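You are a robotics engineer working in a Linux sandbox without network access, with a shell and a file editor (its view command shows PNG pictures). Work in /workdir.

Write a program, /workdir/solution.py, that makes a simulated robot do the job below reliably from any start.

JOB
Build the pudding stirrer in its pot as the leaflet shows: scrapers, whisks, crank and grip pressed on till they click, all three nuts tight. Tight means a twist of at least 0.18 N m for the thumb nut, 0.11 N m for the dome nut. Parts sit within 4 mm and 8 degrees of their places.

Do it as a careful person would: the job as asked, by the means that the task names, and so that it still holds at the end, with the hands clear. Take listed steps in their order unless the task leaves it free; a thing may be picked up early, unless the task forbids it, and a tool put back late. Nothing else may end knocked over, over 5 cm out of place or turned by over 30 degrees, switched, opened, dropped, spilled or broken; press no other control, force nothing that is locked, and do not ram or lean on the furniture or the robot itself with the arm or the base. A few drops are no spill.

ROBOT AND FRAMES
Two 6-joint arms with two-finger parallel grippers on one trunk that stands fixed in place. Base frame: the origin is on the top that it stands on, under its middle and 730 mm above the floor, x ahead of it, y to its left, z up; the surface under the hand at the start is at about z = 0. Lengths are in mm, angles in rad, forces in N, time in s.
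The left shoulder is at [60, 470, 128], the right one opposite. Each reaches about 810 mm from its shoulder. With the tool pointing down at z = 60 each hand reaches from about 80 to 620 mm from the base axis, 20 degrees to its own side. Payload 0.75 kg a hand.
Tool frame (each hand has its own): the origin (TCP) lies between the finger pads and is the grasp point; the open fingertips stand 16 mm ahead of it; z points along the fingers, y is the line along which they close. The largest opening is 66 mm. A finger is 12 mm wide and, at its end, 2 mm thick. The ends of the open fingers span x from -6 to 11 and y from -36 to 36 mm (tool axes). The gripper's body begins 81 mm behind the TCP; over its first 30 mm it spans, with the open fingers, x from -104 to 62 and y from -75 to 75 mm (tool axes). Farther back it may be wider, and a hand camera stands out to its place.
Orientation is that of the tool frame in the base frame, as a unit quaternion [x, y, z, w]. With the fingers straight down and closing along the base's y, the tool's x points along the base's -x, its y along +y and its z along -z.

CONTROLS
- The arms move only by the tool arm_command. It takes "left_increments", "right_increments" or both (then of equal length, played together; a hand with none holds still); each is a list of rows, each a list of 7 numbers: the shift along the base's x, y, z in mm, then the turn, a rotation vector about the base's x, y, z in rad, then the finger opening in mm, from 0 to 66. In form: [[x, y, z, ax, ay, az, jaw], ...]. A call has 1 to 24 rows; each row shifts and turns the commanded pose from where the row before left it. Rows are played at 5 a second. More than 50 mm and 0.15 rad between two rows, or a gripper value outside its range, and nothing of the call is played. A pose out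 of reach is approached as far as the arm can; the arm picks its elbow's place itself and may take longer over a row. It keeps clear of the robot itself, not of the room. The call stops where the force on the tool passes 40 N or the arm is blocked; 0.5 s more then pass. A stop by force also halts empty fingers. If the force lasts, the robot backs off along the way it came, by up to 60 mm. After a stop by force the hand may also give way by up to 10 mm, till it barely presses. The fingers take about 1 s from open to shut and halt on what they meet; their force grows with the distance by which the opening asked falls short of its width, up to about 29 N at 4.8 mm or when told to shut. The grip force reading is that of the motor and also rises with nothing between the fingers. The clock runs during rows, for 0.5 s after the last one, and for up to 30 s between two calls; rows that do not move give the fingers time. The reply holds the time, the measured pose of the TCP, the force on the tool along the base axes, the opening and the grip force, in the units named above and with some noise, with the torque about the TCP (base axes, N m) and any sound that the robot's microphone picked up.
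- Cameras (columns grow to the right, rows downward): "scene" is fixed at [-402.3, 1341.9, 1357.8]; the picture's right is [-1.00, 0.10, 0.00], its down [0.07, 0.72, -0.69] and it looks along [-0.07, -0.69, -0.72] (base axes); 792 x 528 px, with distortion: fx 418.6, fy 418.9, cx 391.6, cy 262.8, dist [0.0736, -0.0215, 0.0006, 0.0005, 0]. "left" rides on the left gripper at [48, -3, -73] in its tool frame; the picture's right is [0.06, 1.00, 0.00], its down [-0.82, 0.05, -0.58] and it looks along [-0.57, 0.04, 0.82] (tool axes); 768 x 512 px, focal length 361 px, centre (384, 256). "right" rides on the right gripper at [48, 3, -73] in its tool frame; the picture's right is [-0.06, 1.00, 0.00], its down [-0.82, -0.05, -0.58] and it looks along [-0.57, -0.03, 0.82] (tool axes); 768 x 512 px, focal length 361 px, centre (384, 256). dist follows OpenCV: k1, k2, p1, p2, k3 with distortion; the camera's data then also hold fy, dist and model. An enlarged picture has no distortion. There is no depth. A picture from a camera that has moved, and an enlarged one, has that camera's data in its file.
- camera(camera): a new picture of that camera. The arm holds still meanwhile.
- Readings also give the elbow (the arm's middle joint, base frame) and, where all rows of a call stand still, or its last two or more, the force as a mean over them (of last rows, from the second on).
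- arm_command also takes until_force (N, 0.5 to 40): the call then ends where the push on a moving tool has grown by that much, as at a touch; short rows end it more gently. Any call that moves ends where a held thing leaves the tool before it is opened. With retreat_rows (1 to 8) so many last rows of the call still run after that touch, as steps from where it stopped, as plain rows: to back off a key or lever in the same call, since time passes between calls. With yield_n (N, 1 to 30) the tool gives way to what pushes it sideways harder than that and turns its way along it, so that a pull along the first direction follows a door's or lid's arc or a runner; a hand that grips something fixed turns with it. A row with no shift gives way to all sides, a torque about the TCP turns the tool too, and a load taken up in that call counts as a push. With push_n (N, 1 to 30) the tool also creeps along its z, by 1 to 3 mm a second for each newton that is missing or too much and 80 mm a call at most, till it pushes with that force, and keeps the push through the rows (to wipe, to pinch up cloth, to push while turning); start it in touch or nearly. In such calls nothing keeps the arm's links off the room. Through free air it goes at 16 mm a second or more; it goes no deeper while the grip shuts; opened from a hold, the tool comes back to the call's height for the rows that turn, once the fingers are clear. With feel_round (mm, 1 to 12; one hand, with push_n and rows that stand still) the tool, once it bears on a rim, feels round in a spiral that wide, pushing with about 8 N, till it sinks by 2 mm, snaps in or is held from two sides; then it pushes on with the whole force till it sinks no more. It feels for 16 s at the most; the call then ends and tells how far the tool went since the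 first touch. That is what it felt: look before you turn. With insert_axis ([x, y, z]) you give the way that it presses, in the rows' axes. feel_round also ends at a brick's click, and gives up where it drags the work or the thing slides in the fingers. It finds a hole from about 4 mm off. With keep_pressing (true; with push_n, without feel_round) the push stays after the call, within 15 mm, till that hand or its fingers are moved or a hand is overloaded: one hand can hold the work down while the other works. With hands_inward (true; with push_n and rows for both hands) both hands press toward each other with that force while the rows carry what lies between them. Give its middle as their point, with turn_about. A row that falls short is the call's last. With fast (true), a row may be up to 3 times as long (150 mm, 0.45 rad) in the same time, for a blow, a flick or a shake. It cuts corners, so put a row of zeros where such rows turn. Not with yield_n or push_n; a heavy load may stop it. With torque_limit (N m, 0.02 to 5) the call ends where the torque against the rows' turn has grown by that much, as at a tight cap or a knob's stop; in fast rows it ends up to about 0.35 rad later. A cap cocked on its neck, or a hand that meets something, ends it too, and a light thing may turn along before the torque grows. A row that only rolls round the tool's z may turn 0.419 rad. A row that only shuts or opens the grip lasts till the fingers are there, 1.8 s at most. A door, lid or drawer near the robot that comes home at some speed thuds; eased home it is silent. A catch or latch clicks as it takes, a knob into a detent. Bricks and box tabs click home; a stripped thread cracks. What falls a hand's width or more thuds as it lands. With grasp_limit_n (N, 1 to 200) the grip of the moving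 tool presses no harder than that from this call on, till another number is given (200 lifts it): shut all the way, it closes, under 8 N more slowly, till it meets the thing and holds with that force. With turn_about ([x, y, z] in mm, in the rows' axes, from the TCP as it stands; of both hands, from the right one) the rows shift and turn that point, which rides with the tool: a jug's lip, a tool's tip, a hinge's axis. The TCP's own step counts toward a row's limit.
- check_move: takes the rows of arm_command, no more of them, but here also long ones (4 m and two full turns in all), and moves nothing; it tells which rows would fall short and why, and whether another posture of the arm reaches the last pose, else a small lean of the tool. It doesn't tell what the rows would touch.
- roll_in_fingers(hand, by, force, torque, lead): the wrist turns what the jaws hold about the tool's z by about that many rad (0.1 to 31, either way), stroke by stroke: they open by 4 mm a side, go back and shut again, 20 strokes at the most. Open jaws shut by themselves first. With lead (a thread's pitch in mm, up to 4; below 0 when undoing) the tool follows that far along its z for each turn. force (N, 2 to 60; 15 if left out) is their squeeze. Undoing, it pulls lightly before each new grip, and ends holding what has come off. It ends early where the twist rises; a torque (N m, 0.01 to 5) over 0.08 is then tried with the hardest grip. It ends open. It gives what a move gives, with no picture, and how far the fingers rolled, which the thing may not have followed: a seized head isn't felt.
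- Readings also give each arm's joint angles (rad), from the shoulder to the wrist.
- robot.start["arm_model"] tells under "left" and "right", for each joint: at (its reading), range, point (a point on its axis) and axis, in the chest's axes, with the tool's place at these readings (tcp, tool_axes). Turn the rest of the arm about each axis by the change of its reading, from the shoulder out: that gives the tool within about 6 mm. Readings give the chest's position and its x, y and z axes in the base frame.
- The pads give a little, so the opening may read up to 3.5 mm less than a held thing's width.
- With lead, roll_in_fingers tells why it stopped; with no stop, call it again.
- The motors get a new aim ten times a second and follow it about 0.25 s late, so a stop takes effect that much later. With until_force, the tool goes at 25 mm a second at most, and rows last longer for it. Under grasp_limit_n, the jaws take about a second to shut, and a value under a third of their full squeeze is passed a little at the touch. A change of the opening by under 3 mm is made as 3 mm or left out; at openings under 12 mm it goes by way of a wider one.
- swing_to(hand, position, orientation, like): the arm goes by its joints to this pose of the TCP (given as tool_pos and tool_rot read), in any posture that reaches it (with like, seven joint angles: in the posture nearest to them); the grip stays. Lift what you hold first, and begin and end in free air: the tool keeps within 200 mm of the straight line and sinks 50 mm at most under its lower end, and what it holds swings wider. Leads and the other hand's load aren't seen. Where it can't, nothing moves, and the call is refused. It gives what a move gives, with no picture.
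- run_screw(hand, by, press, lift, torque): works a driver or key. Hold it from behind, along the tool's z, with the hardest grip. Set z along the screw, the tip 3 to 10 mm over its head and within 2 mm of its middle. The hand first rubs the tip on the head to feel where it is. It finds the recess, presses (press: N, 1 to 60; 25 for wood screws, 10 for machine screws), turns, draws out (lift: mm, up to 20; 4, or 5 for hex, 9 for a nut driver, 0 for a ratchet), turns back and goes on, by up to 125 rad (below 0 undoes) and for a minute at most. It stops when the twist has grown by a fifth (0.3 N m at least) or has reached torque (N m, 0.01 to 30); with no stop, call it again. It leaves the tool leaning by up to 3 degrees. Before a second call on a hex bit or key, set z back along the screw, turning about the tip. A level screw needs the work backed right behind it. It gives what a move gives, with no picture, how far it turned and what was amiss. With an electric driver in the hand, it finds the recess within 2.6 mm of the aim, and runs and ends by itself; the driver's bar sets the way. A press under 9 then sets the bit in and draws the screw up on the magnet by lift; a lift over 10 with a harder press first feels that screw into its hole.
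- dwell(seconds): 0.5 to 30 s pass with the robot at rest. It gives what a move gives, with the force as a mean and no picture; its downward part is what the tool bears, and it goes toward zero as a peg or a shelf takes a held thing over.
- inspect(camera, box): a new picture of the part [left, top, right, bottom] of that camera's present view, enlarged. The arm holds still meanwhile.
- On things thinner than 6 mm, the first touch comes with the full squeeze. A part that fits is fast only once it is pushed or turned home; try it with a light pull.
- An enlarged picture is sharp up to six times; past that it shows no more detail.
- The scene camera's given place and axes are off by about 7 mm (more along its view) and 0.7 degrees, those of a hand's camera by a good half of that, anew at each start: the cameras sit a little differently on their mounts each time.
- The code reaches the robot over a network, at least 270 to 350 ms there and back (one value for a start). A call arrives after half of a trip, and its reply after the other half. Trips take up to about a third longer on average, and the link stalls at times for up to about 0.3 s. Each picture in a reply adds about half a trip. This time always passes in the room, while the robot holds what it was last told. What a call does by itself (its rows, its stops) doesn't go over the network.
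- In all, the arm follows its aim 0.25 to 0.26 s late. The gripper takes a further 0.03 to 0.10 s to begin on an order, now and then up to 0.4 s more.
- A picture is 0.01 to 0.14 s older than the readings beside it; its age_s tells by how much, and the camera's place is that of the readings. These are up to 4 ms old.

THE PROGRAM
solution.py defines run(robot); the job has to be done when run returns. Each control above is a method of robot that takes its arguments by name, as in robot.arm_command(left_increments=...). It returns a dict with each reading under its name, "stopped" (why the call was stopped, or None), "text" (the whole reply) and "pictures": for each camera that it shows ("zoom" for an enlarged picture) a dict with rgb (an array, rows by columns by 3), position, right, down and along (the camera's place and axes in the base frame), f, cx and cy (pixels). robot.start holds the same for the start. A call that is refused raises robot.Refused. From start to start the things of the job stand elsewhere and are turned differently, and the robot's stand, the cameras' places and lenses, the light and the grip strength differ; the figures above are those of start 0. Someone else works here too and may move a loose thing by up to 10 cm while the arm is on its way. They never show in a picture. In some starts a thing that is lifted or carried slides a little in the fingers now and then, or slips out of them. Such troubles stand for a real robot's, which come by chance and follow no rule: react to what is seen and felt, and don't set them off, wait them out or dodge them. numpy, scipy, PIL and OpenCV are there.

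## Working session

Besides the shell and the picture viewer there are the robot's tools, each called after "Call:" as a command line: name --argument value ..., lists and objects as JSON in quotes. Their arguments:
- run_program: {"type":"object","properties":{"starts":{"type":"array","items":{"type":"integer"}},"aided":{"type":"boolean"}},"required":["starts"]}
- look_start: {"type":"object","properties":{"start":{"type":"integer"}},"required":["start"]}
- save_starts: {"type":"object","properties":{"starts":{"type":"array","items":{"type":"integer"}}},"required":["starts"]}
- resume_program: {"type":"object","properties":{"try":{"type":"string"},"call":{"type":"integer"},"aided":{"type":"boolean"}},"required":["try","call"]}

Start 0 reads:
clock: 0.0
left_tool_pos: [274.8, 223.2, 327.2]
left_tool_rot: [0.002, 1.0, 0.005, -0.004]
left_wrist_force: [0.1, -0.8, 0.4]
left_ft_torque: [0.0, 0.0, 0.03]
left_width: 66.0
left_gripper_force: 0.1
left_joint angles: [0.855, -0.045, 0.0, 1.288, 0.0, 1.913, 0.852]
left_elbow: [90.0, 435.0, 430.1]
right_tool_pos: [286.5, -36.0, 257.9]
right_tool_rot: [-0.003, 1.0, -0.008, -0.004]
right_wrist_force: [0.0, 1.7, 1.1]
right_ft_torque: [0.03, -0.01, 0.02]
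right_width: 66.0
right_gripper_force: 0.0
right_joint angles: [1.089, 0.581, 0.0, 0.609, 0.0, 1.969, 1.084]
right_elbow: [159.1, -280.1, 346.2]
chest position: [0.2, 0.0, 128.0]
chest axes: [[1.0, 0.0, 0.0], [0.0, 1.0, 0.0], [0.0, 0.0, 1.0]]
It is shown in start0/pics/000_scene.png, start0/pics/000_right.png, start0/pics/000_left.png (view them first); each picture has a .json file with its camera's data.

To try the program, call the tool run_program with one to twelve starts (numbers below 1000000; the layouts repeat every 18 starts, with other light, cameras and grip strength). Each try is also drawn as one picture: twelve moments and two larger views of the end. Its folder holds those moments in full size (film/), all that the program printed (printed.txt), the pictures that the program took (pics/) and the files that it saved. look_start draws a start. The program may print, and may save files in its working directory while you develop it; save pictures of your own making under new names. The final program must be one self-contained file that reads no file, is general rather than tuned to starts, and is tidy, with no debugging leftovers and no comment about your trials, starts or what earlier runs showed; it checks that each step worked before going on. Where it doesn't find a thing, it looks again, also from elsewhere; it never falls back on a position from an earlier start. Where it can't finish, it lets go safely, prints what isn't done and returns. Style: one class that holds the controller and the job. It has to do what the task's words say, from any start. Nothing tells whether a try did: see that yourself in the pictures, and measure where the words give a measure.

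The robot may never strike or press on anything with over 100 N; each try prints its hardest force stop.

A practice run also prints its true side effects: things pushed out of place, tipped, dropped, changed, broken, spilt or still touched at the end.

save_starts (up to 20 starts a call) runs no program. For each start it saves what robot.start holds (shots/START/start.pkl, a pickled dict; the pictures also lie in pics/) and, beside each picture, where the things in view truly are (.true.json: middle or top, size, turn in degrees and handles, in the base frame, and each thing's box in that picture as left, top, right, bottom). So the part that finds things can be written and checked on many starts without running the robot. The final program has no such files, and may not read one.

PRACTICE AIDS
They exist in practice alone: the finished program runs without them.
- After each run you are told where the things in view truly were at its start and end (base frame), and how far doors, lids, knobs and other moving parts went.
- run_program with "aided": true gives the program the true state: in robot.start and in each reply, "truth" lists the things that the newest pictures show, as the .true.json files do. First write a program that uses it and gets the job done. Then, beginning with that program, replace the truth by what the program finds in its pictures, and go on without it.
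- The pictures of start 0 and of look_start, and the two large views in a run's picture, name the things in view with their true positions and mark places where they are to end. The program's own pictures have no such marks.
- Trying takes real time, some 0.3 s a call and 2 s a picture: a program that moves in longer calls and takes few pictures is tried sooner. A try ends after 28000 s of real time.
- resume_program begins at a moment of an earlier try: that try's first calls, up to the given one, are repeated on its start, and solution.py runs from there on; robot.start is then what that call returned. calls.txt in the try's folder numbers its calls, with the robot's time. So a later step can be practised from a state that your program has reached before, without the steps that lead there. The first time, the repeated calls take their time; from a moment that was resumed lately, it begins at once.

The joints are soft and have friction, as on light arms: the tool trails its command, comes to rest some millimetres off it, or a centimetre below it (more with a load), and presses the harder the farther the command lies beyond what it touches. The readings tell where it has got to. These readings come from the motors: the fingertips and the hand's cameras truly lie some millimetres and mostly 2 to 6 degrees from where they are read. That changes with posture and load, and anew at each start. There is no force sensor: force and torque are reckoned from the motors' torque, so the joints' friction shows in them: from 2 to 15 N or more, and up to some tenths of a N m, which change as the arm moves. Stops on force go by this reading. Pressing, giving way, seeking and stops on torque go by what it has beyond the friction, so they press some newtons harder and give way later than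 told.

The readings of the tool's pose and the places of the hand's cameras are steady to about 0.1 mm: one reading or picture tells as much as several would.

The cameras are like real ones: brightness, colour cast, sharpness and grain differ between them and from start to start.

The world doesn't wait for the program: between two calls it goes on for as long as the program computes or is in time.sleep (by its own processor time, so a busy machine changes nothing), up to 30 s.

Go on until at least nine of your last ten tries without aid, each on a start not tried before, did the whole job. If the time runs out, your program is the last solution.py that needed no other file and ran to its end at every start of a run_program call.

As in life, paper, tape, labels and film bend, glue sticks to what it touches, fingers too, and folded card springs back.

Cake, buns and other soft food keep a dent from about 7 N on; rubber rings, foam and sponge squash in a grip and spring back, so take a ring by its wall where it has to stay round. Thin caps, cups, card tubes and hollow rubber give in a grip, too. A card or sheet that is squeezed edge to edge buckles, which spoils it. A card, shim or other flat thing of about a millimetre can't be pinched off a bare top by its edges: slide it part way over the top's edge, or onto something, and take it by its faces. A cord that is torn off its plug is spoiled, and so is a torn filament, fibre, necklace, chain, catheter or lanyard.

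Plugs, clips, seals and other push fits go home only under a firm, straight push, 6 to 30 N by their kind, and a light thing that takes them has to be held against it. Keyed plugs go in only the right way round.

```bash
cd /workdir; ls -laR . | head -50; cat start0/pics/*.json; nproc; free -g; python3 -c "import numpy, scipy, cv2, PIL, sys; print(sys.version, numpy.__version__, scipy.__version__, cv2.__version__, PIL.__version__)"
```

```text
.:
total 16
drwxr-xr-x  4 agent agent 4096 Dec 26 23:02 .
drwxr-xr-x 22 root  root  4096 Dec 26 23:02 ..
drwxr-xr-x  2 agent agent 4096 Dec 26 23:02 pics
drwxr-xr-x  3 agent agent 4096 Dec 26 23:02 start0

./pics:
total 8
drwxr-xr-x 2 agent agent 4096 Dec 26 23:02 .
drwxr-xr-x 4 agent agent 4096 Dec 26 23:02 ..

./start0:
total 12
drwxr-xr-x 3 agent agent 4096 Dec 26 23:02 .
drwxr-xr-x 4 agent agent 4096 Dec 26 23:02 ..
drwxr-xr-x 2 agent agent 4096 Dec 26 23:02 pics

./start0/pics:
total 1540
drwxr-xr-x 2 agent agent   4096 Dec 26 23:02 .
drwxr-xr-x 3 agent agent   4096 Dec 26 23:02 ..
-rw-r--r-- 1 agent agent    194 Jan  1  1970 000_left.json
-rw-r--r-- 1 agent agent 500512 Jan  1  1970 000_left.png
-rw-r--r-- 1 agent agent    197 Jan  1  1970 000_right.json
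-rw-r--r-- 1 agent agent 463794 Jan  1  1970 000_right.png
-rw-r--r-- 1 agent agent    275 Jan  1  1970 000_scene.json
-rw-r--r-- 1 agent agent 582809 Jan  1  1970 000_scene.png
{"position": [227.0, 220.2, 399.6], "right": [-0.0556, 0.9984, 0.0107], "down": [0.8212, 0.0396, 0.5692], "along": [0.5679, 0.0404, -0.8221], "f": 361.4, "cx": 384.0, "cy": 256.0, "age_s": 0.03}{"position": [237.9, -32.3, 331.1], "right": [0.0564, 0.9983, -0.0162], "down": [0.8208, -0.0371, 0.5701], "along": [0.5685, -0.0455, -0.8215], "f": 361.4, "cx": 384.0, "cy": 256.0, "age_s": 0.033}{"position": [-402.3, 1341.9, 1357.8], "right": [-0.9951, 0.0986, 0.0], "down": [0.0714, 0.7208, -0.6895], "along": [-0.068, -0.6861, -0.7243], "f": 418.6, "cx": 391.6, "cy": 262.8, "fy": 418.9, "dist": [0.0736, -0.0215, 0.0006, 0.0005, 0], "model": "radial", "age_s": 0.073}2
               total        used        free      shared  buff/cache   available
Mem:               3           0           3           0           0           3
Swap:              0           0           0
3.13.15 (main, Aug  5 2026, 12:25:43) [GCC 15.3.0] 2.3.5 1.16.1 4.12.0 12.3.0
```

View /workdir/start0/pics/000_scene.png

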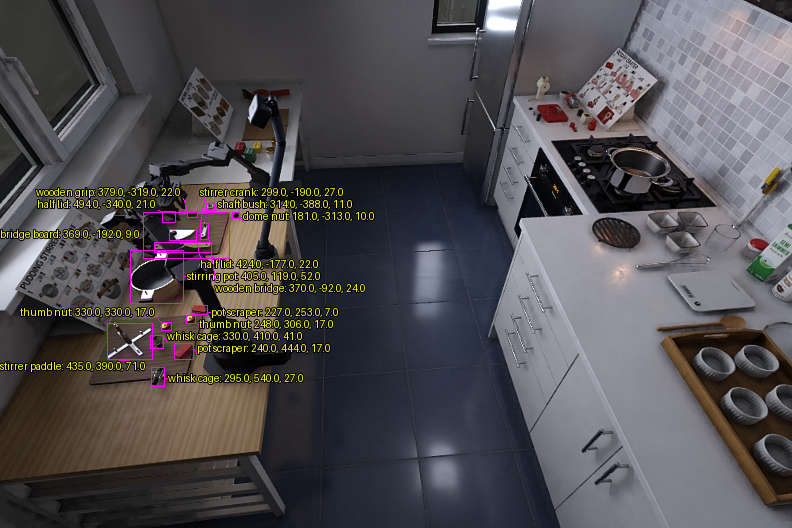

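View /workdir/start0/pics/000_right.png

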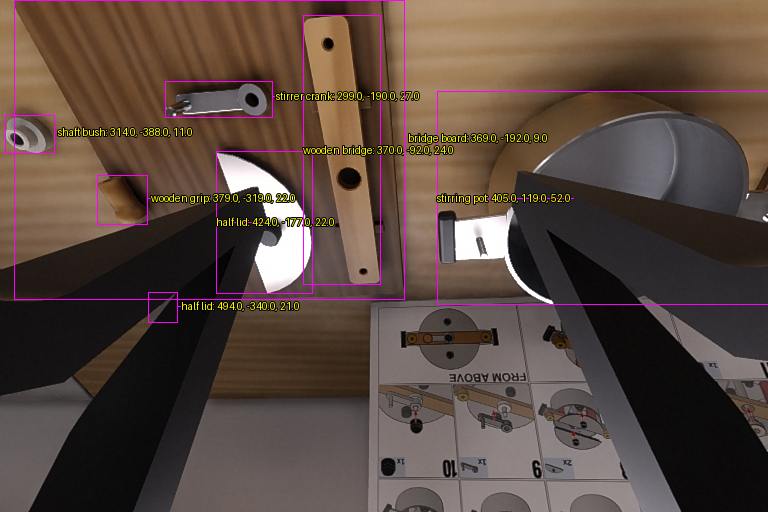

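View /workdir/start0/pics/000_left.png

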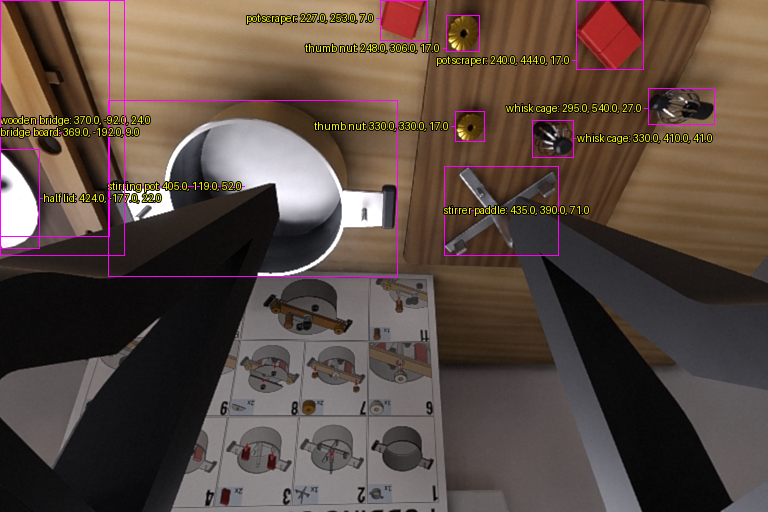

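Call:
save_starts --starts '[0,1,2,3,4,5,6,7,8,9,10,11,12,13,14,15,16,17]'

```text
shots/0: start.pkl, pics/000_scene.true.json, pics/000_right.true.json, pics/000_left.true.json
shots/1: start.pkl, pics/000_scene.true.json, pics/000_right.true.json, pics/000_left.true.json
shots/2: start.pkl, pics/000_scene.true.json, pics/000_right.true.json, pics/000_left.true.json
shots/3: start.pkl, pics/000_scene.true.json, pics/000_right.true.json, pics/000_left.true.json
shots/4: start.pkl, pics/000_scene.true.json, pics/000_right.true.json, pics/000_left.true.json
shots/5: start.pkl, pics/000_scene.true.json, pics/000_right.true.json, pics/000_left.true.json
shots/6: start.pkl, pics/000_scene.true.json, pics/000_right.true.json, pics/000_left.true.json
shots/7: start.pkl, pics/000_scene.true.json, pics/000_right.true.json, pics/000_left.true.json
shots/8: start.pkl, pics/000_scene.true.json, pics/000_right.true.json, pics/000_left.true.json
shots/9: start.pkl, pics/000_scene.true.json, pics/000_right.true.json, pics/000_left.true.json
shots/10: start.pkl, pics/000_scene.true.json, pics/000_right.true.json, pics/000_left.true.json
shots/11: start.pkl, pics/000_scene.true.json, pics/000_right.true.json, pics/000_left.true.json
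shots/12: start.pkl, pics/000_scene.true.json, pics/000_right.true.json, pics/000_left.true.json
shots/13: start.pkl, pics/000_scene.true.json, pics/000_right.true.json, pics/000_left.true.json
shots/14: start.pkl, pics/000_scene.true.json, pics/000_right.true.json, pics/000_left.true.json
shots/15: start.pkl, pics/000_scene.true.json, pics/000_right.true.json, pics/000_left.true.json
shots/16: start.pkl, pics/000_scene.true.json, pics/000_right.true.json, pics/000_left.true.json
shots/17: start.pkl, pics/000_scene.true.json, pics/000_right.true.json, pics/000_left.true.json
```

```bash
cd /workdir; ls -R shots/0; cat shots/0/pics/000_scene.true.json; echo; python3 -c "
import pickle
d=pickle.load(open('shots/0/start.pkl','rb'))
for k,v in d.items():
    if k=='pictures':
        for c,p in v.items(): print(c,{a:(b.shape if hasattr(b,'shape') and a=='rgb' else b) for a,b in p.items()})
    else: print(k,repr(v))
"
```

```text
shots/0:
pics
start.pkl

shots/0/pics:
000_left.json
000_left.png
000_left.true.json
000_right.json
000_right.png
000_right.true.json
000_scene.json
000_scene.png
000_scene.true.json
{"time_s": 0.0, "things": [{"name": "stirring pot", "centre": [405.0, 119.0, 52.0], "size": [272.0, 170.0, 103.0], "yaw": -88.0, "tilt": 0, "foot_top_z": [0.0, 103.0], "box": [130, 250, 183, 303]}, {"name": "stirrer paddle", "centre": [435.0, 390.0, 71.0], "size": [154.0, 154.0, 122.0], "yaw": -45.0, "tilt": 0, "foot_top_z": [10.0, 132.0], "box": [107, 323, 152, 359]}, {"name": "half lid", "centre": [424.0, -177.0, 22.0], "size": [168.0, 68.0, 24.0], "yaw": 0.0, "tilt": 0, "foot_top_z": [10.0, 35.0], "box": [169, 229, 196, 240]}, {"name": "half lid", "centre": [494.0, -340.0, 21.0], "size": [168.0, 68.0, 24.0], "yaw": 131.0, "tilt": 12, "foot_top_z": [-9.0, 51.0], "box":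 [162, 211, 175, 222]}, {"name": "wooden bridge", "centre": [370.0, -92.0, 24.0], "size": [240.0, 32.0, 12.0], "yaw": 0.0, "tilt": 0, "foot_top_z": [18.0, 30.0], "box": [154, 242, 211, 252]}, {"name": "shaft bush", "centre": [314.0, -388.0, 11.0], "size": [32.0, 30.0, 21.0], "yaw": -147.0, "tilt": 180, "foot_top_z": [0.0, 21.0], "box": [206, 203, 214, 210]}, {"name": "pot scraper", "centre": [240.0, 444.0, 17.0], "size": [30.0, 13.0, 55.0], "yaw": -31.0, "tilt": 90, "foot_top_z": [10.0, 23.0], "box": [174, 343, 193, 359]}, {"name": "whisk cage", "centre": [330.0, 410.0, 41.0], "size": [34.0, 34.0, 62.0], "yaw": -90.0, "tilt": 0, "foot_top_z": [10.0, 72.0], "box": [150, 335, 163, 348]}, {"name": "thumb nut", "centre": [330.0, 330.0, 17.0], "size": [27.0, 27.0, 14.0], "yaw": -90.0, "tilt": 0, "foot_top_z": [10.0, 24.0], "box": [161, 322, 171, 330]}, {"name": "pot scraper", "centre": [227.0, 253.0, 7.0], "size": [30.0, 13.0, 55.0], "yaw": -103.0, "tilt": 90, "foot_top_z": [0.0, 13.0], "box": [191, 305, 207, 314]}, {"name": "whisk cage", "centre": [295.0, 540.0, 27.0], "size": [34.0, 34.0, 62.0], "yaw": -5.0, "tilt": 90, "foot_top_z": [10.0, 44.0], "box": [151, 367, 164, 386]}, {"name": "thumb nut", "centre": [248.0, 306.0, 17.0], "size": [27.0, 27.0, 14.0], "yaw": -25.0, "tilt": 0, "foot_top_z": [10.0, 24.0], "box": [186, 315, 195, 323]}, {"name": "stirrer crank", "centre": [299.0, -190.0, 27.0], "size": [80.0, 23.0, 34.0], "yaw": -90.0, "tilt": 0, "foot_top_z": [10.0, 44.0], "box": [200, 223, 208, 239]}, {"name": "dome nut", "centre": [181.0, -313.0, 10.0], "size": [26.0, 26.0, 20.0], "yaw": 26.0, "tilt": 0, "foot_top_z": [0.0, 20.0], "box": [232, 212, 239, 218]}, {"name": "wooden grip", "centre": [379.0, -319.0, 22.0], "size": [27.0, 27.0, 44.0], "yaw": 104.0, "tilt": 86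, "foot_top_z": [2.0, 43.0], "box": [187, 211, 197, 217]}, {"name": "bridge board", "centre": [369.0, -192.0, 9.0], "size": [280.0, 310.0, 18.0], "yaw": -90.0, "tilt": 0, "foot_top_z": [0.0, 18.0], "box": [143, 212, 229, 258]}]}
stopped None
text 'clock: 0.0\nleft_tool_pos: [274.8, 223.2, 327.2]\nleft_tool_rot: [0.002, 1.0, 0.005, -0.004]\nleft_wrist_force: [0.1, -0.8, 0.4]\nleft_ft_torque: [0.0, 0.0, 0.03]\nleft_width: 66.0\nleft_gripper_force: 0.1\nleft_joint angles: [0.855, -0.045, 0.0, 1.288, 0.0, 1.913, 0.852]\nleft_elbow: [90.0, 435.0, 430.1]\nright_tool_pos: [286.5, -36.0, 257.9]\nright_tool_rot: [-0.003, 1.0, -0.008, -0.004]\nright_wrist_force: [0.0, 1.7, 1.1]\nright_ft_torque: [0.03, -0.01, 0.02]\nright_width: 66.0\nright_gripper_force: 0.0\nright_joint angles: [1.089, 0.581, 0.0, 0.609, 0.0, 1.969, 1.084]\nright_elbow: [159.1, -280.1, 346.2]\nchest position: [0.2, 0.0, 128.0]\nchest axes: [[1.0, 0.0, 0.0], [0.0, 1.0, 0.0], [0.0, 0.0, 1.0]]'
clock 0.0
left_tool_pos [274.8, 223.2, 327.2]
left_tool_rot [0.002, 1.0, 0.005, -0.004]
left_wrist_force [0.1, -0.8, 0.4]
left_ft_torque [0.0, 0.0, 0.03]
left_width 66.0
left_gripper_force 0.1
left_joint angles [0.855, -0.045, 0.0, 1.288, 0.0, 1.913, 0.852]
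left_elbow [90.0, 435.0, 430.1]
right_tool_pos [286.5, -36.0, 257.9]
right_tool_rot [-0.003, 1.0, -0.008, -0.004]
right_wrist_force [0.0, 1.7, 1.1]
right_ft_torque [0.03, -0.01, 0.02]
right_width 66.0
right_gripper_force 0.0
right_joint angles [1.089, 0.581, 0.0, 0.609, 0.0, 1.969, 1.084]
right_elbow [159.1, -280.1, 346.2]
chest position [0.2, 0.0, 128.0]
chest axes [[1.0, 0.0, 0.0], [0.0, 1.0, 0.0], [0.0, 0.0, 1.0]]
scene {'position': array([-402.3, 1341.9, 1357.8]), 'right': array([-0.9951,  0.0986,  0.    ]), 'down': array([ 0.0714,  0.7208, -0.6895]), 'along': array([-0.068 , -0.6861, -0.7243]), 'f': 418.6, 'cx': 391.6, 'cy': 262.8, 'fy': 418.9, 'dist': array([ 0.0736, -0.0215,  0.0006,  0.0005,  0.    ]), 'model': 'radial', 'age_s': 0.073, 'rgb': (528, 792, 3)}
right {'position': array([237.9, -32.3, 331.1]), 'right': array([ 0.0564,  0.9983, -0.0162]), 'down': array([ 0.8208, -0.0371,  0.5701]), 'along': array([ 0.5685, -0.0455, -0.8215]), 'f': 361.4, 'cx': 384.0, 'cy': 256.0, 'age_s': 0.033, 'rgb': (512, 768, 3)}
left {'position': array([227. , 220.2, 399.6]), 'right': array([-0.0556,  0.9984,  0.0107]), 'down': array([0.8212, 0.0396, 0.5692]), 'along': array([ 0.5679,  0.0404, -0.8221]), 'f': 361.4, 'cx': 384.0, 'cy': 256.0, 'age_s': 0.03, 'rgb': (512, 768, 3)}
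arm_model {'left': {'at': [0.85504, -0.0452, 0.0, 1.28788, -0.00017, 1.91323, 0.8512], 'range': [[-3.05433, 3.05433], [-1.81514, 1.22173], [0.0, 0.0], [0.03491, 3.10669], [-3.05433, 3.05433], [-1.8326, 2.19911], [-3.05433, 3.05433]], 'point': [[60.0, 470.0, -48.0], [60.0, 470.0, 0.0], [60.0, 470.0, 0.0], [90.2, 435.3, 302.4], [214.4, 292.5, 366.8], [276.5, 221.0, 399.1], [275.5, 222.2, 294.3]], 'axis': [[0.0, 0.0, -1.0], [0.7545, 0.6562, 0.0], [0.0, 0.0, 0.0], [0.7545, 0.6562, 0.0], [-0.6213, 0.7143, -0.3221], [0.7545, 0.6563, 0.0001], [0.0094, -0.011, 0.9999]], 'slides': [False, False, False, False, False, False, False], 'tcp': [274.7, 223.2, 199.3], 'tool_axes': [[-1.0, 0.0029, 0.0087], [0.003, 0.9999, 0.011], [-0.0087, 0.011, -0.9999]]}, 'right': {'at': [1.08961, 0.58137, 0.0, 0.60895, 0.00087, 1.96873, 1.08455], 'range': [[-3.05433, 3.05433], [-1.81514, 1.22173], [0.0, 0.0], [0.03491, 3.10669], [-3.05433, 3.05433], [-1.8326, 2.19911], [-3.05433, 3.05433]], 'point': [[60.0, -470.0, -48.0], [60.0, -470.0, 0.0], [60.0, -470.0, 0.0], [159.3, -279.9, 218.1], [245.2, -115.2, 292.4], [288.2, -32.9, 329.5], [287.2, -34.5, 224.8]], 'axis': [[0.0, 0.0, 1.0], [-0.8865, 0.4628, 0.0], [0.0, 0.0, 0.0], [-0.8865, 0.4628, 0.0], [0.4296, 0.823, 0.3715], [-0.8866, 0.4625, 0.0007], [-0.0087, -0.015, -0.9999]], 'slides': [False, False, False, False, False, False, False], 'tcp': [286.5, -35.9, 129.8], 'tool_axes': [[-1.0, -0.0047, 0.0079], [-0.0048, 0.9999, -0.015], [-0.0079, -0.015, -0.9999]]}}
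```

```bash
cd /workdir; cat > showtrue.py <<'E'
import json,sys
for s in range(18):
    d=json.load(open(f'shots/{s}/pics/000_scene.true.json'))
    print('---',s)
    for t in d['things']:
        print('  %-15s'%t['name'],t['centre'],t['size'],'yaw',t['yaw'],'tilt',t['tilt'],t['foot_top_z'], {k:v for k,v in t.items() if k not in('name','centre','size','yaw','tilt','foot_top_z','box')} or '')
E
python3 showtrue.py | sed 's/\.0//g'
```

```text
--- 0
  stirring pot    [405, 119, 52] [272, 170, 103] yaw -88 tilt 0 [0, 103] 
  stirrer paddle  [435, 390, 71] [154, 154, 122] yaw -45 tilt 0 [10, 132] 
  half lid        [424, -177, 22] [168, 68, 24] yaw 0 tilt 0 [10, 35] 
  half lid        [494, -340, 21] [168, 68, 24] yaw 131 tilt 12 [-9, 51] 
  wooden bridge   [370, -92, 24] [240, 32, 12] yaw 0 tilt 0 [18, 30] 
  shaft bush      [314, -388, 11] [32, 30, 21] yaw -147 tilt 180 [0, 21] 
  pot scraper     [240, 444, 17] [30, 13, 55] yaw -31 tilt 90 [10, 23] 
  whisk cage      [330, 410, 41] [34, 34, 62] yaw -90 tilt 0 [10, 72] 
  thumb nut       [330, 330, 17] [27, 27, 14] yaw -90 tilt 0 [10, 24] 
  pot scraper     [227, 253, 7] [30, 13, 55] yaw -103 tilt 90 [0, 13] 
  whisk cage      [295, 540, 27] [34, 34, 62] yaw -5 tilt 90 [10, 44] 
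  thumb nut       [248, 306, 17] [27, 27, 14] yaw -25 tilt 0 [10, 24] 
  stirrer crank   [299, -190, 27] [80, 23, 34] yaw -90 tilt 0 [10, 44] 
  dome nut        [181, -313, 10] [26, 26, 20] yaw 26 tilt 0 [0, 20] 
  wooden grip     [379, -319, 22] [27, 27, 44] yaw 104 tilt 86 [2, 43] 
  bridge board    [369, -192, 9] [280, 310, 18] yaw -90 tilt 0 [0, 18] 
--- 1
  stirring pot    [365, 115, 52] [272, 170, 103] yaw -90 tilt 0 [0, 103] 
  stirrer paddle  [435, 390, 71] [154, 154, 122] yaw -45 tilt 0 [10, 132] 
  half lid        [414, -162, 22] [168, 68, 24] yaw 1 tilt 0 [10, 35] 
  half lid        [449, -313, 22] [168, 68, 24] yaw -82 tilt 0 [10, 35] 
  wooden bridge   [357, -78, 24] [240, 32, 12] yaw 1 tilt 0 [18, 30] 
  shaft bush      [279, -368, 11] [32, 30, 21] yaw -145 tilt 0 [0, 21] 
  pot scraper     [252, 476, 17] [30, 13, 55] yaw -36 tilt 90 [10, 23] 
  whisk cage      [330, 410, 41] [34, 34, 62] yaw -90 tilt 0 [10, 72] 
  thumb nut       [291, 342, 17] [27, 27, 14] yaw 35 tilt 0 [10, 24] 
  pot scraper     [283, 299, 17] [30, 13, 55] yaw 156 tilt 90 [10, 23] 
  whisk cage      [324, 563, 17] [34, 34, 62] yaw 31 tilt 93 [-6, 40] 
  thumb nut       [160, 261, 7] [27, 27, 14] yaw -101 tilt 0 [0, 14] 
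  stirrer crank   [289, -178, 27] [80, 23, 34] yaw -89 tilt 0 [10, 44] 
  dome nut        [169, -296, 10] [26, 26, 20] yaw 179 tilt 0 [0, 20] 
  wooden grip     [631, -236, 12] [27, 27, 44] yaw -21 tilt 86 [-8, 33] 
  bridge board    [359, -178, 9] [280, 310, 18] yaw -89 tilt 0 [0, 18] 
--- 2
  stirring pot    [365, -85, 52] [272, 170, 103] yaw -90 tilt 0 [0, 103] 
  stirrer paddle  [435, 190, 71] [154, 154, 122] yaw -45 tilt 0 [10, 132] 
  half lid        [420, -374, 22] [168, 68, 24] yaw 0 tilt 0 [10, 35] 
  half lid        [489, -479, 22] [168, 68, 24] yaw -174 tilt 0 [10, 35] 
  wooden bridge   [365, -290, 24] [240, 32, 12] yaw 0 tilt 0 [18, 30] 
  shaft bush      [360, -556, 11] [32, 30, 21] yaw -142 tilt 0 [0, 21] 
  pot scraper     [357, 384, 7] [30, 13, 55] yaw 65 tilt 90 [0, 13] 
  whisk cage      [330, 210, 41] [34, 34, 62] yaw -90 tilt 0 [10, 72] 
  thumb nut       [330, 130, 17] [27, 27, 14] yaw -90 tilt 0 [10, 24] 
  pot scraper     [226, 55, 12] [30, 13, 55] yaw 161 tilt 80 [0, 24] 
  whisk cage      [151, 116, 17] [34, 34, 62] yaw -34 tilt 90 [0, 34] 
  stirrer crank   [295, -388, 27] [80, 23, 34] yaw -90 tilt 0 [10, 44] 
  dome nut        [440, -560, 10] [26, 26, 20] yaw 76 tilt 0 [0, 20] 
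  wooden grip     [243, -498, 23] [27, 27, 44] yaw 119 tilt 86 [8, 38] 
  bridge board    [365, -390, 9] [280, 310, 18] yaw -90 tilt 0 [0, 18] 
  paddle board    [365, 210, 5] [260, 310, 10] yaw -90 tilt 0 [0, 10] 
--- 3
  stirring pot    [365, -35, 52] [272, 170, 103] yaw -90 tilt 0 [0, 103] 
  stirrer paddle  [435, 240, 71] [154, 154, 122] yaw -45 tilt 0 [10, 132] 
  half lid        [420, -324, 22] [168, 68, 24] yaw 0 tilt 0 [10, 35] 
  half lid        [420, -422, 22] [168, 68, 24] yaw 0 tilt 0 [10, 35] 
  wooden bridge   [365, -240, 24] [240, 32, 12] yaw 0 tilt 0 [18, 30] 
  shaft bush      [335, -528, 11] [32, 30, 21] yaw -107 tilt 0 [0, 21] 
  pot scraper     [493, 58, 7] [30, 13, 55] yaw 112 tilt 90 [0, 13] 
  whisk cage      [330, 260, 41] [34, 34, 62] yaw -90 tilt 0 [10, 72] 
  thumb nut       [330, 180, 17] [27, 27, 14] yaw -90 tilt 0 [10, 24] 
  pot scraper     [342, 400, 14] [30, 13, 55] yaw 167 tilt 105 [0, 29] 
  whisk cage      [175, 172, 17] [34, 34, 62] yaw -147 tilt 90 [0, 34] 
  thumb nut       [313, 438, 7] [27, 27, 14] yaw -9 tilt 0 [0, 14] 
  stirrer crank   [295, -338, 27] [80, 23, 34] yaw -90 tilt 0 [10, 44] 
  dome nut        [253, -287, 20] [26, 26, 20] yaw 145 tilt 0 [10, 30] 
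  wooden grip     [420, -490, 18] [27, 27, 44] yaw -46 tilt 109 [-7, 42] 
  paddle board    [365, 260, 5] [260, 310, 10] yaw -90 tilt 0 [0, 10] 
--- 4
  stirring pot    [365, 15, 52] [272, 170, 103] yaw -90 tilt 0 [0, 103] 
  stirrer paddle  [435, 290, 71] [154, 154, 122] yaw -45 tilt 0 [10, 132] 
  half lid        [418, -277, 22] [168, 68, 24] yaw 1 tilt 0 [10, 35] 
  half lid        [409, -420, 22] [168, 68, 24] yaw -36 tilt 0 [10, 35] 
  wooden bridge   [363, -194, 24] [240, 32, 12] yaw 1 tilt 0 [18, 30] 
  shaft bush      [283, -473, 11] [32, 30, 21] yaw 106 tilt 180 [0, 21] 
  pot scraper     [257, 437, 17] [30, 13, 55] yaw -4 tilt 90 [10, 23] 
  whisk cage      [290, 349, 27] [34, 34, 62] yaw 33 tilt 90 [10, 44] 
  thumb nut       [330, 230, 17] [27, 27, 14] yaw -90 tilt 0 [10, 24] 
  pot scraper     [210, 171, 14] [30, 13, 55] yaw 178 tilt 73 [0, 29] 
  whisk cage      [314, 475, 17] [34, 34, 62] yaw 62 tilt 90 [0, 34] 
  thumb nut       [151, 200, 7] [27, 27, 14] yaw -124 tilt 0 [0, 14] 
  stirrer crank   [294, -292, 27] [80, 23, 34] yaw -89 tilt 0 [10, 44] 
  dome nut        [173, -413, 10] [26, 26, 20] yaw -164 tilt 180 [0, 20] 
  wooden grip     [115, -254, 12] [27, 27, 44] yaw -160 tilt 86 [-8, 33] 
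  bridge board    [364, -294, 9] [280, 310, 18] yaw -89 tilt 0 [0, 18] 
--- 5
  stirring pot    [371, -86, 52] [272, 170, 103] yaw -90 tilt 0 [0, 103] 
  stirrer paddle  [435, 190, 71] [154, 154, 122] yaw -45 tilt 0 [10, 132] 
  half lid        [420, -374, 22] [168, 68, 24] yaw 0 tilt 0 [10, 35] 
  half lid        [477, -554, 19] [168, 68, 24] yaw -14 tilt 14 [-1, 39] 
  wooden bridge   [365, -290, 24] [240, 32, 12] yaw 0 tilt 0 [18, 30] 
  shaft bush      [355, -471, 21] [32, 30, 21] yaw 11 tilt 0 [10, 31] 
  pot scraper     [245, 211, 17] [30, 13, 55] yaw 42 tilt 90 [10, 23] 
  whisk cage      [330, 210, 41] [34, 34, 62] yaw -90 tilt 0 [10, 72] 
  thumb nut       [330, 130, 17] [27, 27, 14] yaw -90 tilt 0 [10, 24] 
  pot scraper     [227, 92, 17] [30, 13, 55] yaw -44 tilt 90 [10, 23] 
  whisk cage      [264, 372, 16] [34, 34, 62] yaw 169 tilt 90 [-4, 37] 
  thumb nut       [486, -67, 7] [27, 27, 14] yaw -3 tilt 0 [0, 14] 
  stirrer crank   [295, -388, 27] [80, 23, 34] yaw -90 tilt 0 [10, 44] 
  dome nut        [329, -559, 10] [26, 26, 20] yaw -76 tilt 0 [0, 20] 
  wooden grip     [294, -568, 12] [27, 27, 44] yaw -86 tilt 86 [-5, 30] 
  bridge board    [365, -390, 9] [280, 310, 18] yaw -90 tilt 0 [0, 18] 
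--- 6
  stirring pot    [389, -81, 52] [272, 170, 103] yaw -90 tilt 0 [0, 103] 
  stirrer paddle  [435, 190, 71] [154, 154, 122] yaw -45 tilt 0 [10, 132] 
  half lid        [411, -369, 22] [168, 68, 24] yaw 2 tilt 0 [10, 35] 
  half lid        [441, -508, 22] [168, 68, 24] yaw -147 tilt 0 [10, 35] 
  wooden bridge   [353, -286, 24] [240, 32, 12] yaw 2 tilt 0 [18, 30] 
  shaft bush      [320, -582, 11] [32, 30, 21] yaw 157 tilt 0 [0, 21] 
  pot scraper     [318, 350, 13] [30, 13, 55] yaw 90 tilt 90 [0, 25] 
  whisk cage      [330, 210, 41] [34, 34, 62] yaw -90 tilt 0 [10, 72] 
  thumb nut       [330, 130, 17] [27, 27, 14] yaw -90 tilt 0 [10, 24] 
  pot scraper     [230, 125, 17] [30, 13, 55] yaw -44 tilt 90 [10, 23] 
  thumb nut       [259, 339, 17] [27, 27, 14] yaw 56 tilt 0 [10, 24] 
  stirrer crank   [286, -387, 27] [80, 23, 34] yaw -88 tilt 0 [10, 44] 
  dome nut        [187, -309, 15] [26, 26, 20] yaw 140 tilt 31 [-3, 33] 
  wooden grip     [275, -548, 12] [27, 27, 44] yaw -60 tilt 86 [-8, 33] 
  paddle board    [365, 210, 5] [260, 310, 10] yaw -90 tilt 0 [0, 10] 
  stirrer leaflet [637, -85, 133] [420, 193, 265] yaw -90 tilt 0 [0, 265] 
--- 7
  stirring pot    [381, 106, 52] [272, 170, 103] yaw -88 tilt 0 [0, 103] 
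  stirrer paddle  [435, 390, 71] [154, 154, 122] yaw -45 tilt 0 [10, 132] 
  half lid        [420, -174, 22] [168, 68, 24] yaw 0 tilt 0 [10, 35] 
  half lid        [420, -272, 22] [168, 68, 24] yaw 0 tilt 0 [10, 35] 
  wooden bridge   [365, -90, 24] [240, 32, 12] yaw 0 tilt 0 [18, 30] 
  shaft bush      [224, -322, 21] [32, 30, 21] yaw 170 tilt 0 [10, 31] 
  pot scraper     [167, 322, 7] [30, 13, 55] yaw -6 tilt 90 [0, 13] 
  whisk cage      [330, 410, 41] [34, 34, 62] yaw -90 tilt 0 [10, 72] 
  thumb nut       [330, 330, 17] [27, 27, 14] yaw -90 tilt 0 [10, 24] 
  pot scraper     [177, 253, 7] [30, 13, 55] yaw 102 tilt 90 [0, 13] 
  whisk cage      [261, 532, 27] [34, 34, 62] yaw -163 tilt 90 [10, 44] 
  thumb nut       [206, 565, 7] [27, 27, 14] yaw 172 tilt 0 [0, 14] 
  stirrer crank   [295, -188, 27] [80, 23, 34] yaw -90 tilt 0 [10, 44] 
  dome nut        [377, -371, 10] [26, 26, 20] yaw 58 tilt 0 [0, 20] 
  wooden grip     [161, -113, 12] [27, 27, 44] yaw -122 tilt 86 [-8, 33] 
  bridge board    [365, -190, 9] [280, 310, 18] yaw -90 tilt 0 [0, 18] 
--- 8
  stirring pot    [395, -81, 52] [272, 170, 103] yaw -85 tilt 0 [0, 103] 
  stirrer paddle  [435, 190, 71] [154, 154, 122] yaw -45 tilt 0 [10, 132] 
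  half lid        [420, -374, 22] [168, 68, 24] yaw 0 tilt 0 [10, 35] 
  half lid        [515, -477, 22] [168, 68, 24] yaw 16 tilt 0 [10, 35] 
  wooden bridge   [365, -290, 24] [240, 32, 12] yaw 0 tilt 0 [18, 30] 
  shaft bush      [327, -583, 11] [32, 30, 21] yaw -72 tilt 0 [0, 21] 
  pot scraper     [324, 369, 7] [30, 13, 55] yaw 109 tilt 90 [0, 13] 
  whisk cage      [281, 269, 27] [34, 34, 62] yaw -60 tilt 90 [10, 44] 
  thumb nut       [330, 130, 17] [27, 27, 14] yaw -90 tilt 0 [10, 24] 
  pot scraper     [271, 158, 17] [30, 13, 55] yaw -24 tilt 90 [10, 23] 
  whisk cage      [173, 327, 17] [34, 34, 62] yaw -150 tilt 90 [0, 34] 
  thumb nut       [194, 97, 7] [27, 27, 14] yaw -167 tilt 0 [0, 14] 
  stirrer crank   [295, -388, 27] [80, 23, 34] yaw -90 tilt 0 [10, 44] 
  dome nut        [183, -503, 10] [26, 26, 20] yaw 148 tilt 0 [0, 20] 
  wooden grip     [240, -501, 22] [27, 27, 44] yaw -112 tilt 86 [2, 43] 
  bridge board    [365, -390, 9] [280, 310, 18] yaw -90 tilt 0 [0, 18] 
--- 9
  stirring pot    [404, 8, 52] [272, 170, 103] yaw -90 tilt 0 [0, 103] 
  stirrer paddle  [435, 290, 71] [154, 154, 122] yaw -45 tilt 0 [10, 132] 
  half lid        [420, -274, 22] [168, 68, 24] yaw 0 tilt 0 [10, 35] 
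  half lid        [507, -418, 22] [168, 68, 24] yaw -150 tilt 0 [10, 35] 
  wooden bridge   [365, -190, 24] [240, 32, 12] yaw 0 tilt 0 [18, 30] 
  shaft bush      [167, -397, 11] [32, 30, 21] yaw 96 tilt 0 [0, 21] 
  pot scraper     [232, 476, 7] [30, 13, 55] yaw 12 tilt 90 [0, 13] 
  whisk cage      [330, 310, 41] [34, 34, 62] yaw -90 tilt 0 [10, 72] 
  thumb nut       [330, 230, 17] [27, 27, 14] yaw -90 tilt 0 [10, 24] 
  pot scraper     [248, 273, 17] [30, 13, 55] yaw 80 tilt 90 [10, 23] 
  whisk cage      [190, 422, 17] [34, 34, 62] yaw 142 tilt 93 [-6, 39] 
  stirrer crank   [295, -288, 27] [80, 23, 34] yaw -90 tilt 0 [10, 44] 
  dome nut        [244, -416, 20] [26, 26, 20] yaw 102 tilt 0 [10, 30] 
  wooden grip     [249, -245, 23] [27, 27, 44] yaw -27 tilt 86 [8, 38] 
  bridge board    [365, -290, 9] [280, 310, 18] yaw -90 tilt 0 [0, 18] 
  paddle board    [365, 310, 5] [260, 310, 10] yaw -90 tilt 0 [0, 10] 
--- 10
  stirring pot    [365, -35, 52] [272, 170, 103] yaw -90 tilt 0 [0, 103] 
  stirrer paddle  [435, 240, 71] [154, 154, 122] yaw -45 tilt 0 [10, 132] 
  half lid        [420, -324, 22] [168, 68, 24] yaw 0 tilt 0 [10, 35] 
  half lid        [420, -422, 22] [168, 68, 24] yaw 0 tilt 0 [10, 35] 
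  wooden bridge   [365, -240, 24] [240, 32, 12] yaw 0 tilt 0 [18, 30] 
  shaft bush      [216, -454, 21] [32, 30, 21] yaw 47 tilt 0 [10, 31] 
  pot scraper     [168, 180, 7] [30, 13, 55] yaw -149 tilt 90 [0, 13] 
  whisk cage      [281, 281, 27] [34, 34, 62] yaw -144 tilt 90 [10, 44] 
  thumb nut       [330, 180, 17] [27, 27, 14] yaw -90 tilt 0 [10, 24] 
  pot scraper     [256, 409, 13] [30, 13, 55] yaw 16 tilt 79 [0, 26] 
  whisk cage      [200, 408, 17] [34, 34, 62] yaw 179 tilt 90 [0, 34] 
  thumb nut       [276, 215, 17] [27, 27, 14] yaw 69 tilt 0 [10, 24] 
  stirrer crank   [295, -338, 27] [80, 23, 34] yaw -90 tilt 0 [10, 44] 
  dome nut        [173, -262, 10] [26, 26, 20] yaw -117 tilt 180 [0, 20] 
  wooden grip     [346, -528, 12] [27, 27, 44] yaw 168 tilt 86 [-8, 33] 
  paddle board    [365, 260, 5] [260, 310, 10] yaw -90 tilt 0 [0, 10] 
--- 11
  stirring pot    [365, -85, 52] [272, 170, 103] yaw -90 tilt 0 [0, 103] 
  stirrer paddle  [435, 190, 71] [154, 154, 122] yaw -45 tilt 0 [10, 132] 
  half lid        [409, -374, 22] [168, 68, 24] yaw 1 tilt 0 [10, 35] 
  half lid        [364, -560, 20] [168, 68, 24] yaw 62 tilt 5 [-1, 40] 
  wooden bridge   [353, -290, 24] [240, 32, 12] yaw 1 tilt 0 [18, 30] 
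  shaft bush      [218, -562, 15] [32, 30, 21] yaw 17 tilt 90 [-5, 35] 
  pot scraper     [183, 329, 12] [30, 13, 55] yaw -99 tilt 100 [0, 24] 
  whisk cage      [330, 210, 41] [34, 34, 62] yaw -90 tilt 0 [10, 72] 
  thumb nut       [330, 130, 17] [27, 27, 14] yaw -90 tilt 0 [10, 24] 
  pot scraper     [334, 359, 13] [30, 13, 55] yaw -33 tilt 80 [0, 26] 
  whisk cage      [265, 140, 27] [34, 34, 62] yaw 44 tilt 90 [10, 44] 
  thumb nut       [187, 46, 7] [27, 27, 14] yaw -89 tilt 0 [0, 14] 
  stirrer crank   [284, -389, 27] [80, 23, 34] yaw -89 tilt 0 [10, 44] 
  dome nut        [186, -317, 10] [26, 26, 20] yaw -153 tilt 0 [0, 20] 
  wooden grip     [217, -483, 22] [27, 27, 44] yaw 7 tilt 86 [5, 40] 
  paddle board    [365, 210, 5] [260, 310, 10] yaw -90 tilt 0 [0, 10] 
--- 12
  stirring pot    [376, 5, 52] [272, 170, 103] yaw -91 tilt 0 [0, 103] 
  stirrer paddle  [426, 291, 71] [154, 154, 122] yaw -45 tilt 0 [10, 132] 
  half lid        [420, -274, 22] [168, 68, 24] yaw 0 tilt 0 [10, 35] 
  half lid        [499, -424, 22] [168, 68, 24] yaw 89 tilt 0 [10, 35] 
  wooden bridge   [365, -190, 24] [240, 32, 12] yaw 0 tilt 0 [18, 30] 
  shaft bush      [188, -203, 11] [32, 30, 21] yaw -34 tilt 0 [0, 21] 
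  pot scraper     [485, 126, 7] [30, 13, 55] yaw 103 tilt 90 [0, 13] 
  whisk cage      [320, 310, 41] [34, 34, 62] yaw -90 tilt 0 [10, 72] 
  thumb nut       [321, 230, 17] [27, 27, 14] yaw -90 tilt 0 [10, 24] 
  pot scraper     [148, 160, 7] [30, 13, 55] yaw 118 tilt 90 [0, 13] 
  whisk cage      [292, 541, 17] [34, 34, 62] yaw -84 tilt 90 [-6, 40] 
  thumb nut       [192, 197, 13] [27, 27, 14] yaw -116 tilt 29 [-2, 28] 
  stirrer crank   [295, -288, 27] [80, 23, 34] yaw -90 tilt 0 [10, 44] 
  dome nut        [404, -474, 10] [26, 26, 20] yaw -133 tilt 0 [0, 20] 
  wooden grip     [236, -420, 23] [27, 27, 44] yaw -1 tilt 86 [8, 38] 
  bridge board    [365, -290, 9] [280, 310, 18] yaw -90 tilt 0 [0, 18] 
--- 13
  stirring pot    [405, 112, 52] [272, 170, 103] yaw -89 tilt 0 [0, 103] 
  stirrer paddle  [435, 390, 71] [154, 154, 122] yaw -45 tilt 0 [10, 132] 
  half lid        [420, -174, 22] [168, 68, 24] yaw 0 tilt 0 [10, 35] 
  half lid        [424, -314, 22] [168, 68, 24] yaw -101 tilt 0 [10, 35] 
  wooden bridge   [365, -90, 24] [240, 32, 12] yaw 0 tilt 0 [18, 30] 
  shaft bush      [189, -112, 11] [32, 30, 21] yaw 84 tilt 0 [0, 21] 
  pot scraper     [243, 357, 17] [30, 13, 55] yaw -104 tilt 90 [10, 23] 
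  whisk cage      [330, 410, 41] [34, 34, 62] yaw -90 tilt 0 [10, 72] 
  thumb nut       [330, 330, 17] [27, 27, 14] yaw -90 tilt 0 [10, 24] 
  pot scraper     [228, 300, 17] [30, 13, 55] yaw -114 tilt 90 [10, 23] 
  whisk cage      [272, 534, 27] [34, 34, 62] yaw 132 tilt 90 [10, 44] 
  thumb nut       [152, 289, 7] [27, 27, 14] yaw -172 tilt 0 [0, 14] 
  stirrer crank   [295, -188, 27] [80, 23, 34] yaw -90 tilt 0 [10, 44] 
  dome nut        [223, -298, 20] [26, 26, 20] yaw 80 tilt 0 [10, 30] 
  wooden grip     [347, -269, 22] [27, 27, 44] yaw 51 tilt 86 [2, 43] 
  paddle board    [365, 410, 5] [260, 310, 10] yaw -90 tilt 0 [0, 10] 
--- 14
  stirring pot    [365, 115, 52] [272, 170, 103] yaw -90 tilt 0 [0, 103] 
  stirrer paddle  [427, 387, 71] [154, 154, 122] yaw -46 tilt 0 [10, 132] 
  half lid        [409, -190, 22] [168, 68, 24] yaw -177 tilt 0 [10, 35] 
  half lid        [263, -383, 19] [168, 68, 24] yaw 93 tilt 5 [-1, 39] 
  wooden bridge   [357, -106, 24] [240, 32, 12] yaw 2 tilt 0 [18, 30] 
  shaft bush      [380, -358, 11] [32, 30, 21] yaw -79 tilt 0 [0, 21] 
  pot scraper     [149, 334, 7] [30, 13, 55] yaw -92 tilt 90 [0, 13] 
  whisk cage      [323, 408, 41] [34, 34, 62] yaw -91 tilt 0 [10, 72] 
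  thumb nut       [322, 328, 17] [27, 27, 14] yaw -91 tilt 0 [10, 24] 
  pot scraper     [157, 287, 7] [30, 13, 55] yaw 21 tilt 90 [0, 13] 
  whisk cage      [256, 427, 27] [34, 34, 62] yaw -12 tilt 90 [10, 44] 
  thumb nut       [217, 341, 17] [27, 27, 14] yaw 113 tilt 0 [10, 24] 
  stirrer crank   [290, -207, 27] [80, 23, 34] yaw -88 tilt 0 [10, 44] 
  dome nut        [331, -362, 10] [26, 26, 20] yaw 74 tilt 0 [0, 20] 
  wooden grip     [145, -96, 12] [27, 27, 44] yaw -149 tilt 86 [-8, 33] 
  bridge board    [360, -206, 9] [280, 310, 18] yaw -88 tilt 0 [0, 18] 
--- 15
  stirring pot    [365, 115, 52] [272, 170, 103] yaw -90 tilt 0 [0, 103] 
  stirrer paddle  [435, 390, 71] [154, 154, 122] yaw -45 tilt 0 [10, 132] 
  half lid        [411, -175, 22] [168, 68, 24] yaw 4 tilt 0 [10, 35] 
  half lid        [481, -262, 22] [168, 68, 24] yaw 12 tilt 0 [10, 35] 
  wooden bridge   [350, -94, 24] [240, 32, 12] yaw 4 tilt 0 [18, 30] 
  shaft bush      [232, -304, 21] [32, 30, 21] yaw -113 tilt 0 [10, 31] 
  pot scraper     [262, 582, 7] [30, 13, 55] yaw -13 tilt 90 [0, 13] 
  whisk cage      [330, 410, 41] [34, 34, 62] yaw -90 tilt 0 [10, 72] 
  thumb nut       [295, 320, 17] [27, 27, 14] yaw 17 tilt 0 [10, 24] 
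  pot scraper     [242, 411, 17] [30, 13, 55] yaw 178 tilt 90 [10, 23] 
  whisk cage      [312, 567, 17] [34, 34, 62] yaw -14 tilt 90 [0, 34] 
  thumb nut       [268, 504, 17] [27, 27, 14] yaw -163 tilt 0 [10, 24] 
  stirrer crank   [287, -197, 27] [80, 23, 34] yaw -86 tilt 0 [10, 44] 
  dome nut        [484, -3, 10] [26, 26, 20] yaw -37 tilt 0 [0, 20] 
  wooden grip     [390, -358, 12] [27, 27, 44] yaw -45 tilt 86 [-8, 33] 
  paddle board    [365, 410, 5] [260, 310, 10] yaw -90 tilt 0 [0, 10] 
--- 16
  stirring pot    [377, 115, 52] [272, 170, 103] yaw -92 tilt 0 [0, 103] 
  stirrer paddle  [435, 390, 71] [154, 154, 122] yaw -45 tilt 0 [10, 132] 
  half lid        [410, -176, 22] [168, 68, 24] yaw 3 tilt 0 [10, 35] 
  half lid        [507, -325, 23] [168, 68, 24] yaw -65 tilt 7 [-1, 46] 
  wooden bridge   [350, -95, 24] [240, 32, 12] yaw 3 tilt 0 [18, 30] 
  shaft bush      [244, -297, 21] [32, 30, 21] yaw -145 tilt 0 [10, 31] 
  pot scraper     [266, 579, 7] [30, 13, 55] yaw 21 tilt 90 [0, 13] 
  whisk cage      [278, 452, 27] [34, 34, 62] yaw -108 tilt 90 [10, 44] 
  thumb nut       [330, 330, 17] [27, 27, 14] yaw -90 tilt 0 [10, 24] 
  pot scraper     [222, 572, 7] [30, 13, 55] yaw 56 tilt 90 [0, 13] 
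  whisk cage      [356, 559, 18] [34, 34, 62] yaw 77 tilt 112 [-13, 49] 
  thumb nut       [178, 325, 7] [27, 27, 14] yaw 134 tilt 0 [0, 14] 
  stirrer crank   [286, -196, 27] [80, 23, 34] yaw -87 tilt 0 [10, 44] 
  dome nut        [371, -345, 15] [26, 26, 20] yaw 7 tilt 31 [0, 31] 
  wooden grip     [190, -361, 12] [27, 27, 44] yaw -167 tilt 86 [-8, 33] 
  bridge board    [356, -195, 9] [280, 310, 18] yaw -87 tilt 0 [0, 18] 
--- 17
  stirring pot    [406, 123, 52] [272, 170, 103] yaw -86 tilt 0 [0, 103] 
  stirrer paddle  [435, 390, 71] [154, 154, 122] yaw -45 tilt 0 [10, 132] 
  half lid        [420, -174, 22] [168, 68, 24] yaw 0 tilt 0 [10, 35] 
  half lid        [475, -305, 22] [168, 68, 24] yaw 12 tilt 0 [10, 35] 
  wooden bridge   [365, -90, 24] [240, 32, 12] yaw 0 tilt 0 [18, 30] 
  shaft bush      [322, -379, 11] [32, 30, 21] yaw -59 tilt 0 [0, 21] 
  pot scraper     [182, 252, 7] [30, 13, 55] yaw 97 tilt 90 [0, 13] 
  whisk cage      [330, 410, 41] [34, 34, 62] yaw -90 tilt 0 [10, 72] 
  thumb nut       [330, 330, 17] [27, 27, 14] yaw -90 tilt 0 [10, 24] 
  pot scraper     [246, 287, 17] [30, 13, 55] yaw -118 tilt 90 [10, 23] 
  whisk cage      [292, 571, 17] [34, 34, 62] yaw 156 tilt 90 [0, 34] 
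  thumb nut       [220, 531, 17] [27, 27, 14] yaw -30 tilt 0 [10, 24] 
  stirrer crank   [295, -188, 27] [80, 23, 34] yaw -90 tilt 0 [10, 44] 
  dome nut        [345, -327, 20] [26, 26, 20] yaw 168 tilt 0 [10, 30] 
  wooden grip     [170, -109, 12] [27, 27, 44] yaw -104 tilt 86 [-5, 30] 
  bridge board    [365, -190, 9] [280, 310, 18] yaw -90 tilt 0 [0, 18] 
```

Call:
look_start --start 1

```text
clock: 0.0
left_tool_pos: [310.9, 279.7, 259.0]
left_tool_rot: [0.0, 1.0, 0.004, -0.005]
left_wrist_force: [-0.1, 0.2, -0.4]
left_ft_torque: [-0.01, -0.01, -0.01]
left_width: 66.1
left_gripper_force: 0.0
left_joint angles: [0.649, -0.134, 0.0, 1.62, 0.0, 1.67, 0.648]
left_elbow: [74.9, 458.9, 433.0]
right_tool_pos: [287.0, -33.9, 234.1]
right_tool_rot: [-0.002, 1.0, -0.007, -0.003]
right_wrist_force: [0.0, 0.2, 0.2]
right_ft_torque: [0.0, 0.03, 0.0]
right_width: 66.1
right_gripper_force: 0.0
right_joint angles: [1.091, 0.541, 0.0, 0.763, 0.002, 1.855, 1.086]
right_elbow: [155.1, -288.0, 355.1]
chest position: [-0.0, 0.0, 128.1]
chest axes: [[1.0, 0.0004, 0.0], [-0.0004, 1.0, 0.0], [0.0, 0.0, 1.0]]
pictures: runs/002_start1/pics/000_scene.png, runs/002_start1/pics/000_right.png, runs/002_start1/pics/000_left.png
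```

```bash
cd /workdir; cat > solution.py <<'E'
import numpy as np, pickle
from PIL import Image
def run(robot):
    def save(r,n):
        for k,p in r['pictures'].items():
            Image.fromarray(p['rgb']).save(f'{n}_{k}.png')
            print(n,k,{a:b for a,b in p.items() if a!='rgb'}, p['rgb'].shape)
        print(r['text'])
    print(dir(robot))
    print(list(robot.start.keys()))
    r=robot.inspect(camera='scene',box=[10,190,150,340]); save(r,'a')
    r=robot.inspect(camera='scene',box=[90,180,260,400]); save(r,'b')
    r=robot.inspect(camera='left',box=[60,260,460,512]); save(r,'c')
    r=robot.inspect(camera='left',box=[430,0,730,270]); save(r,'d')
    r=robot.inspect(camera='right',box=[0,0,410,310]); save(r,'e')
E
```

```text
(no output)
```

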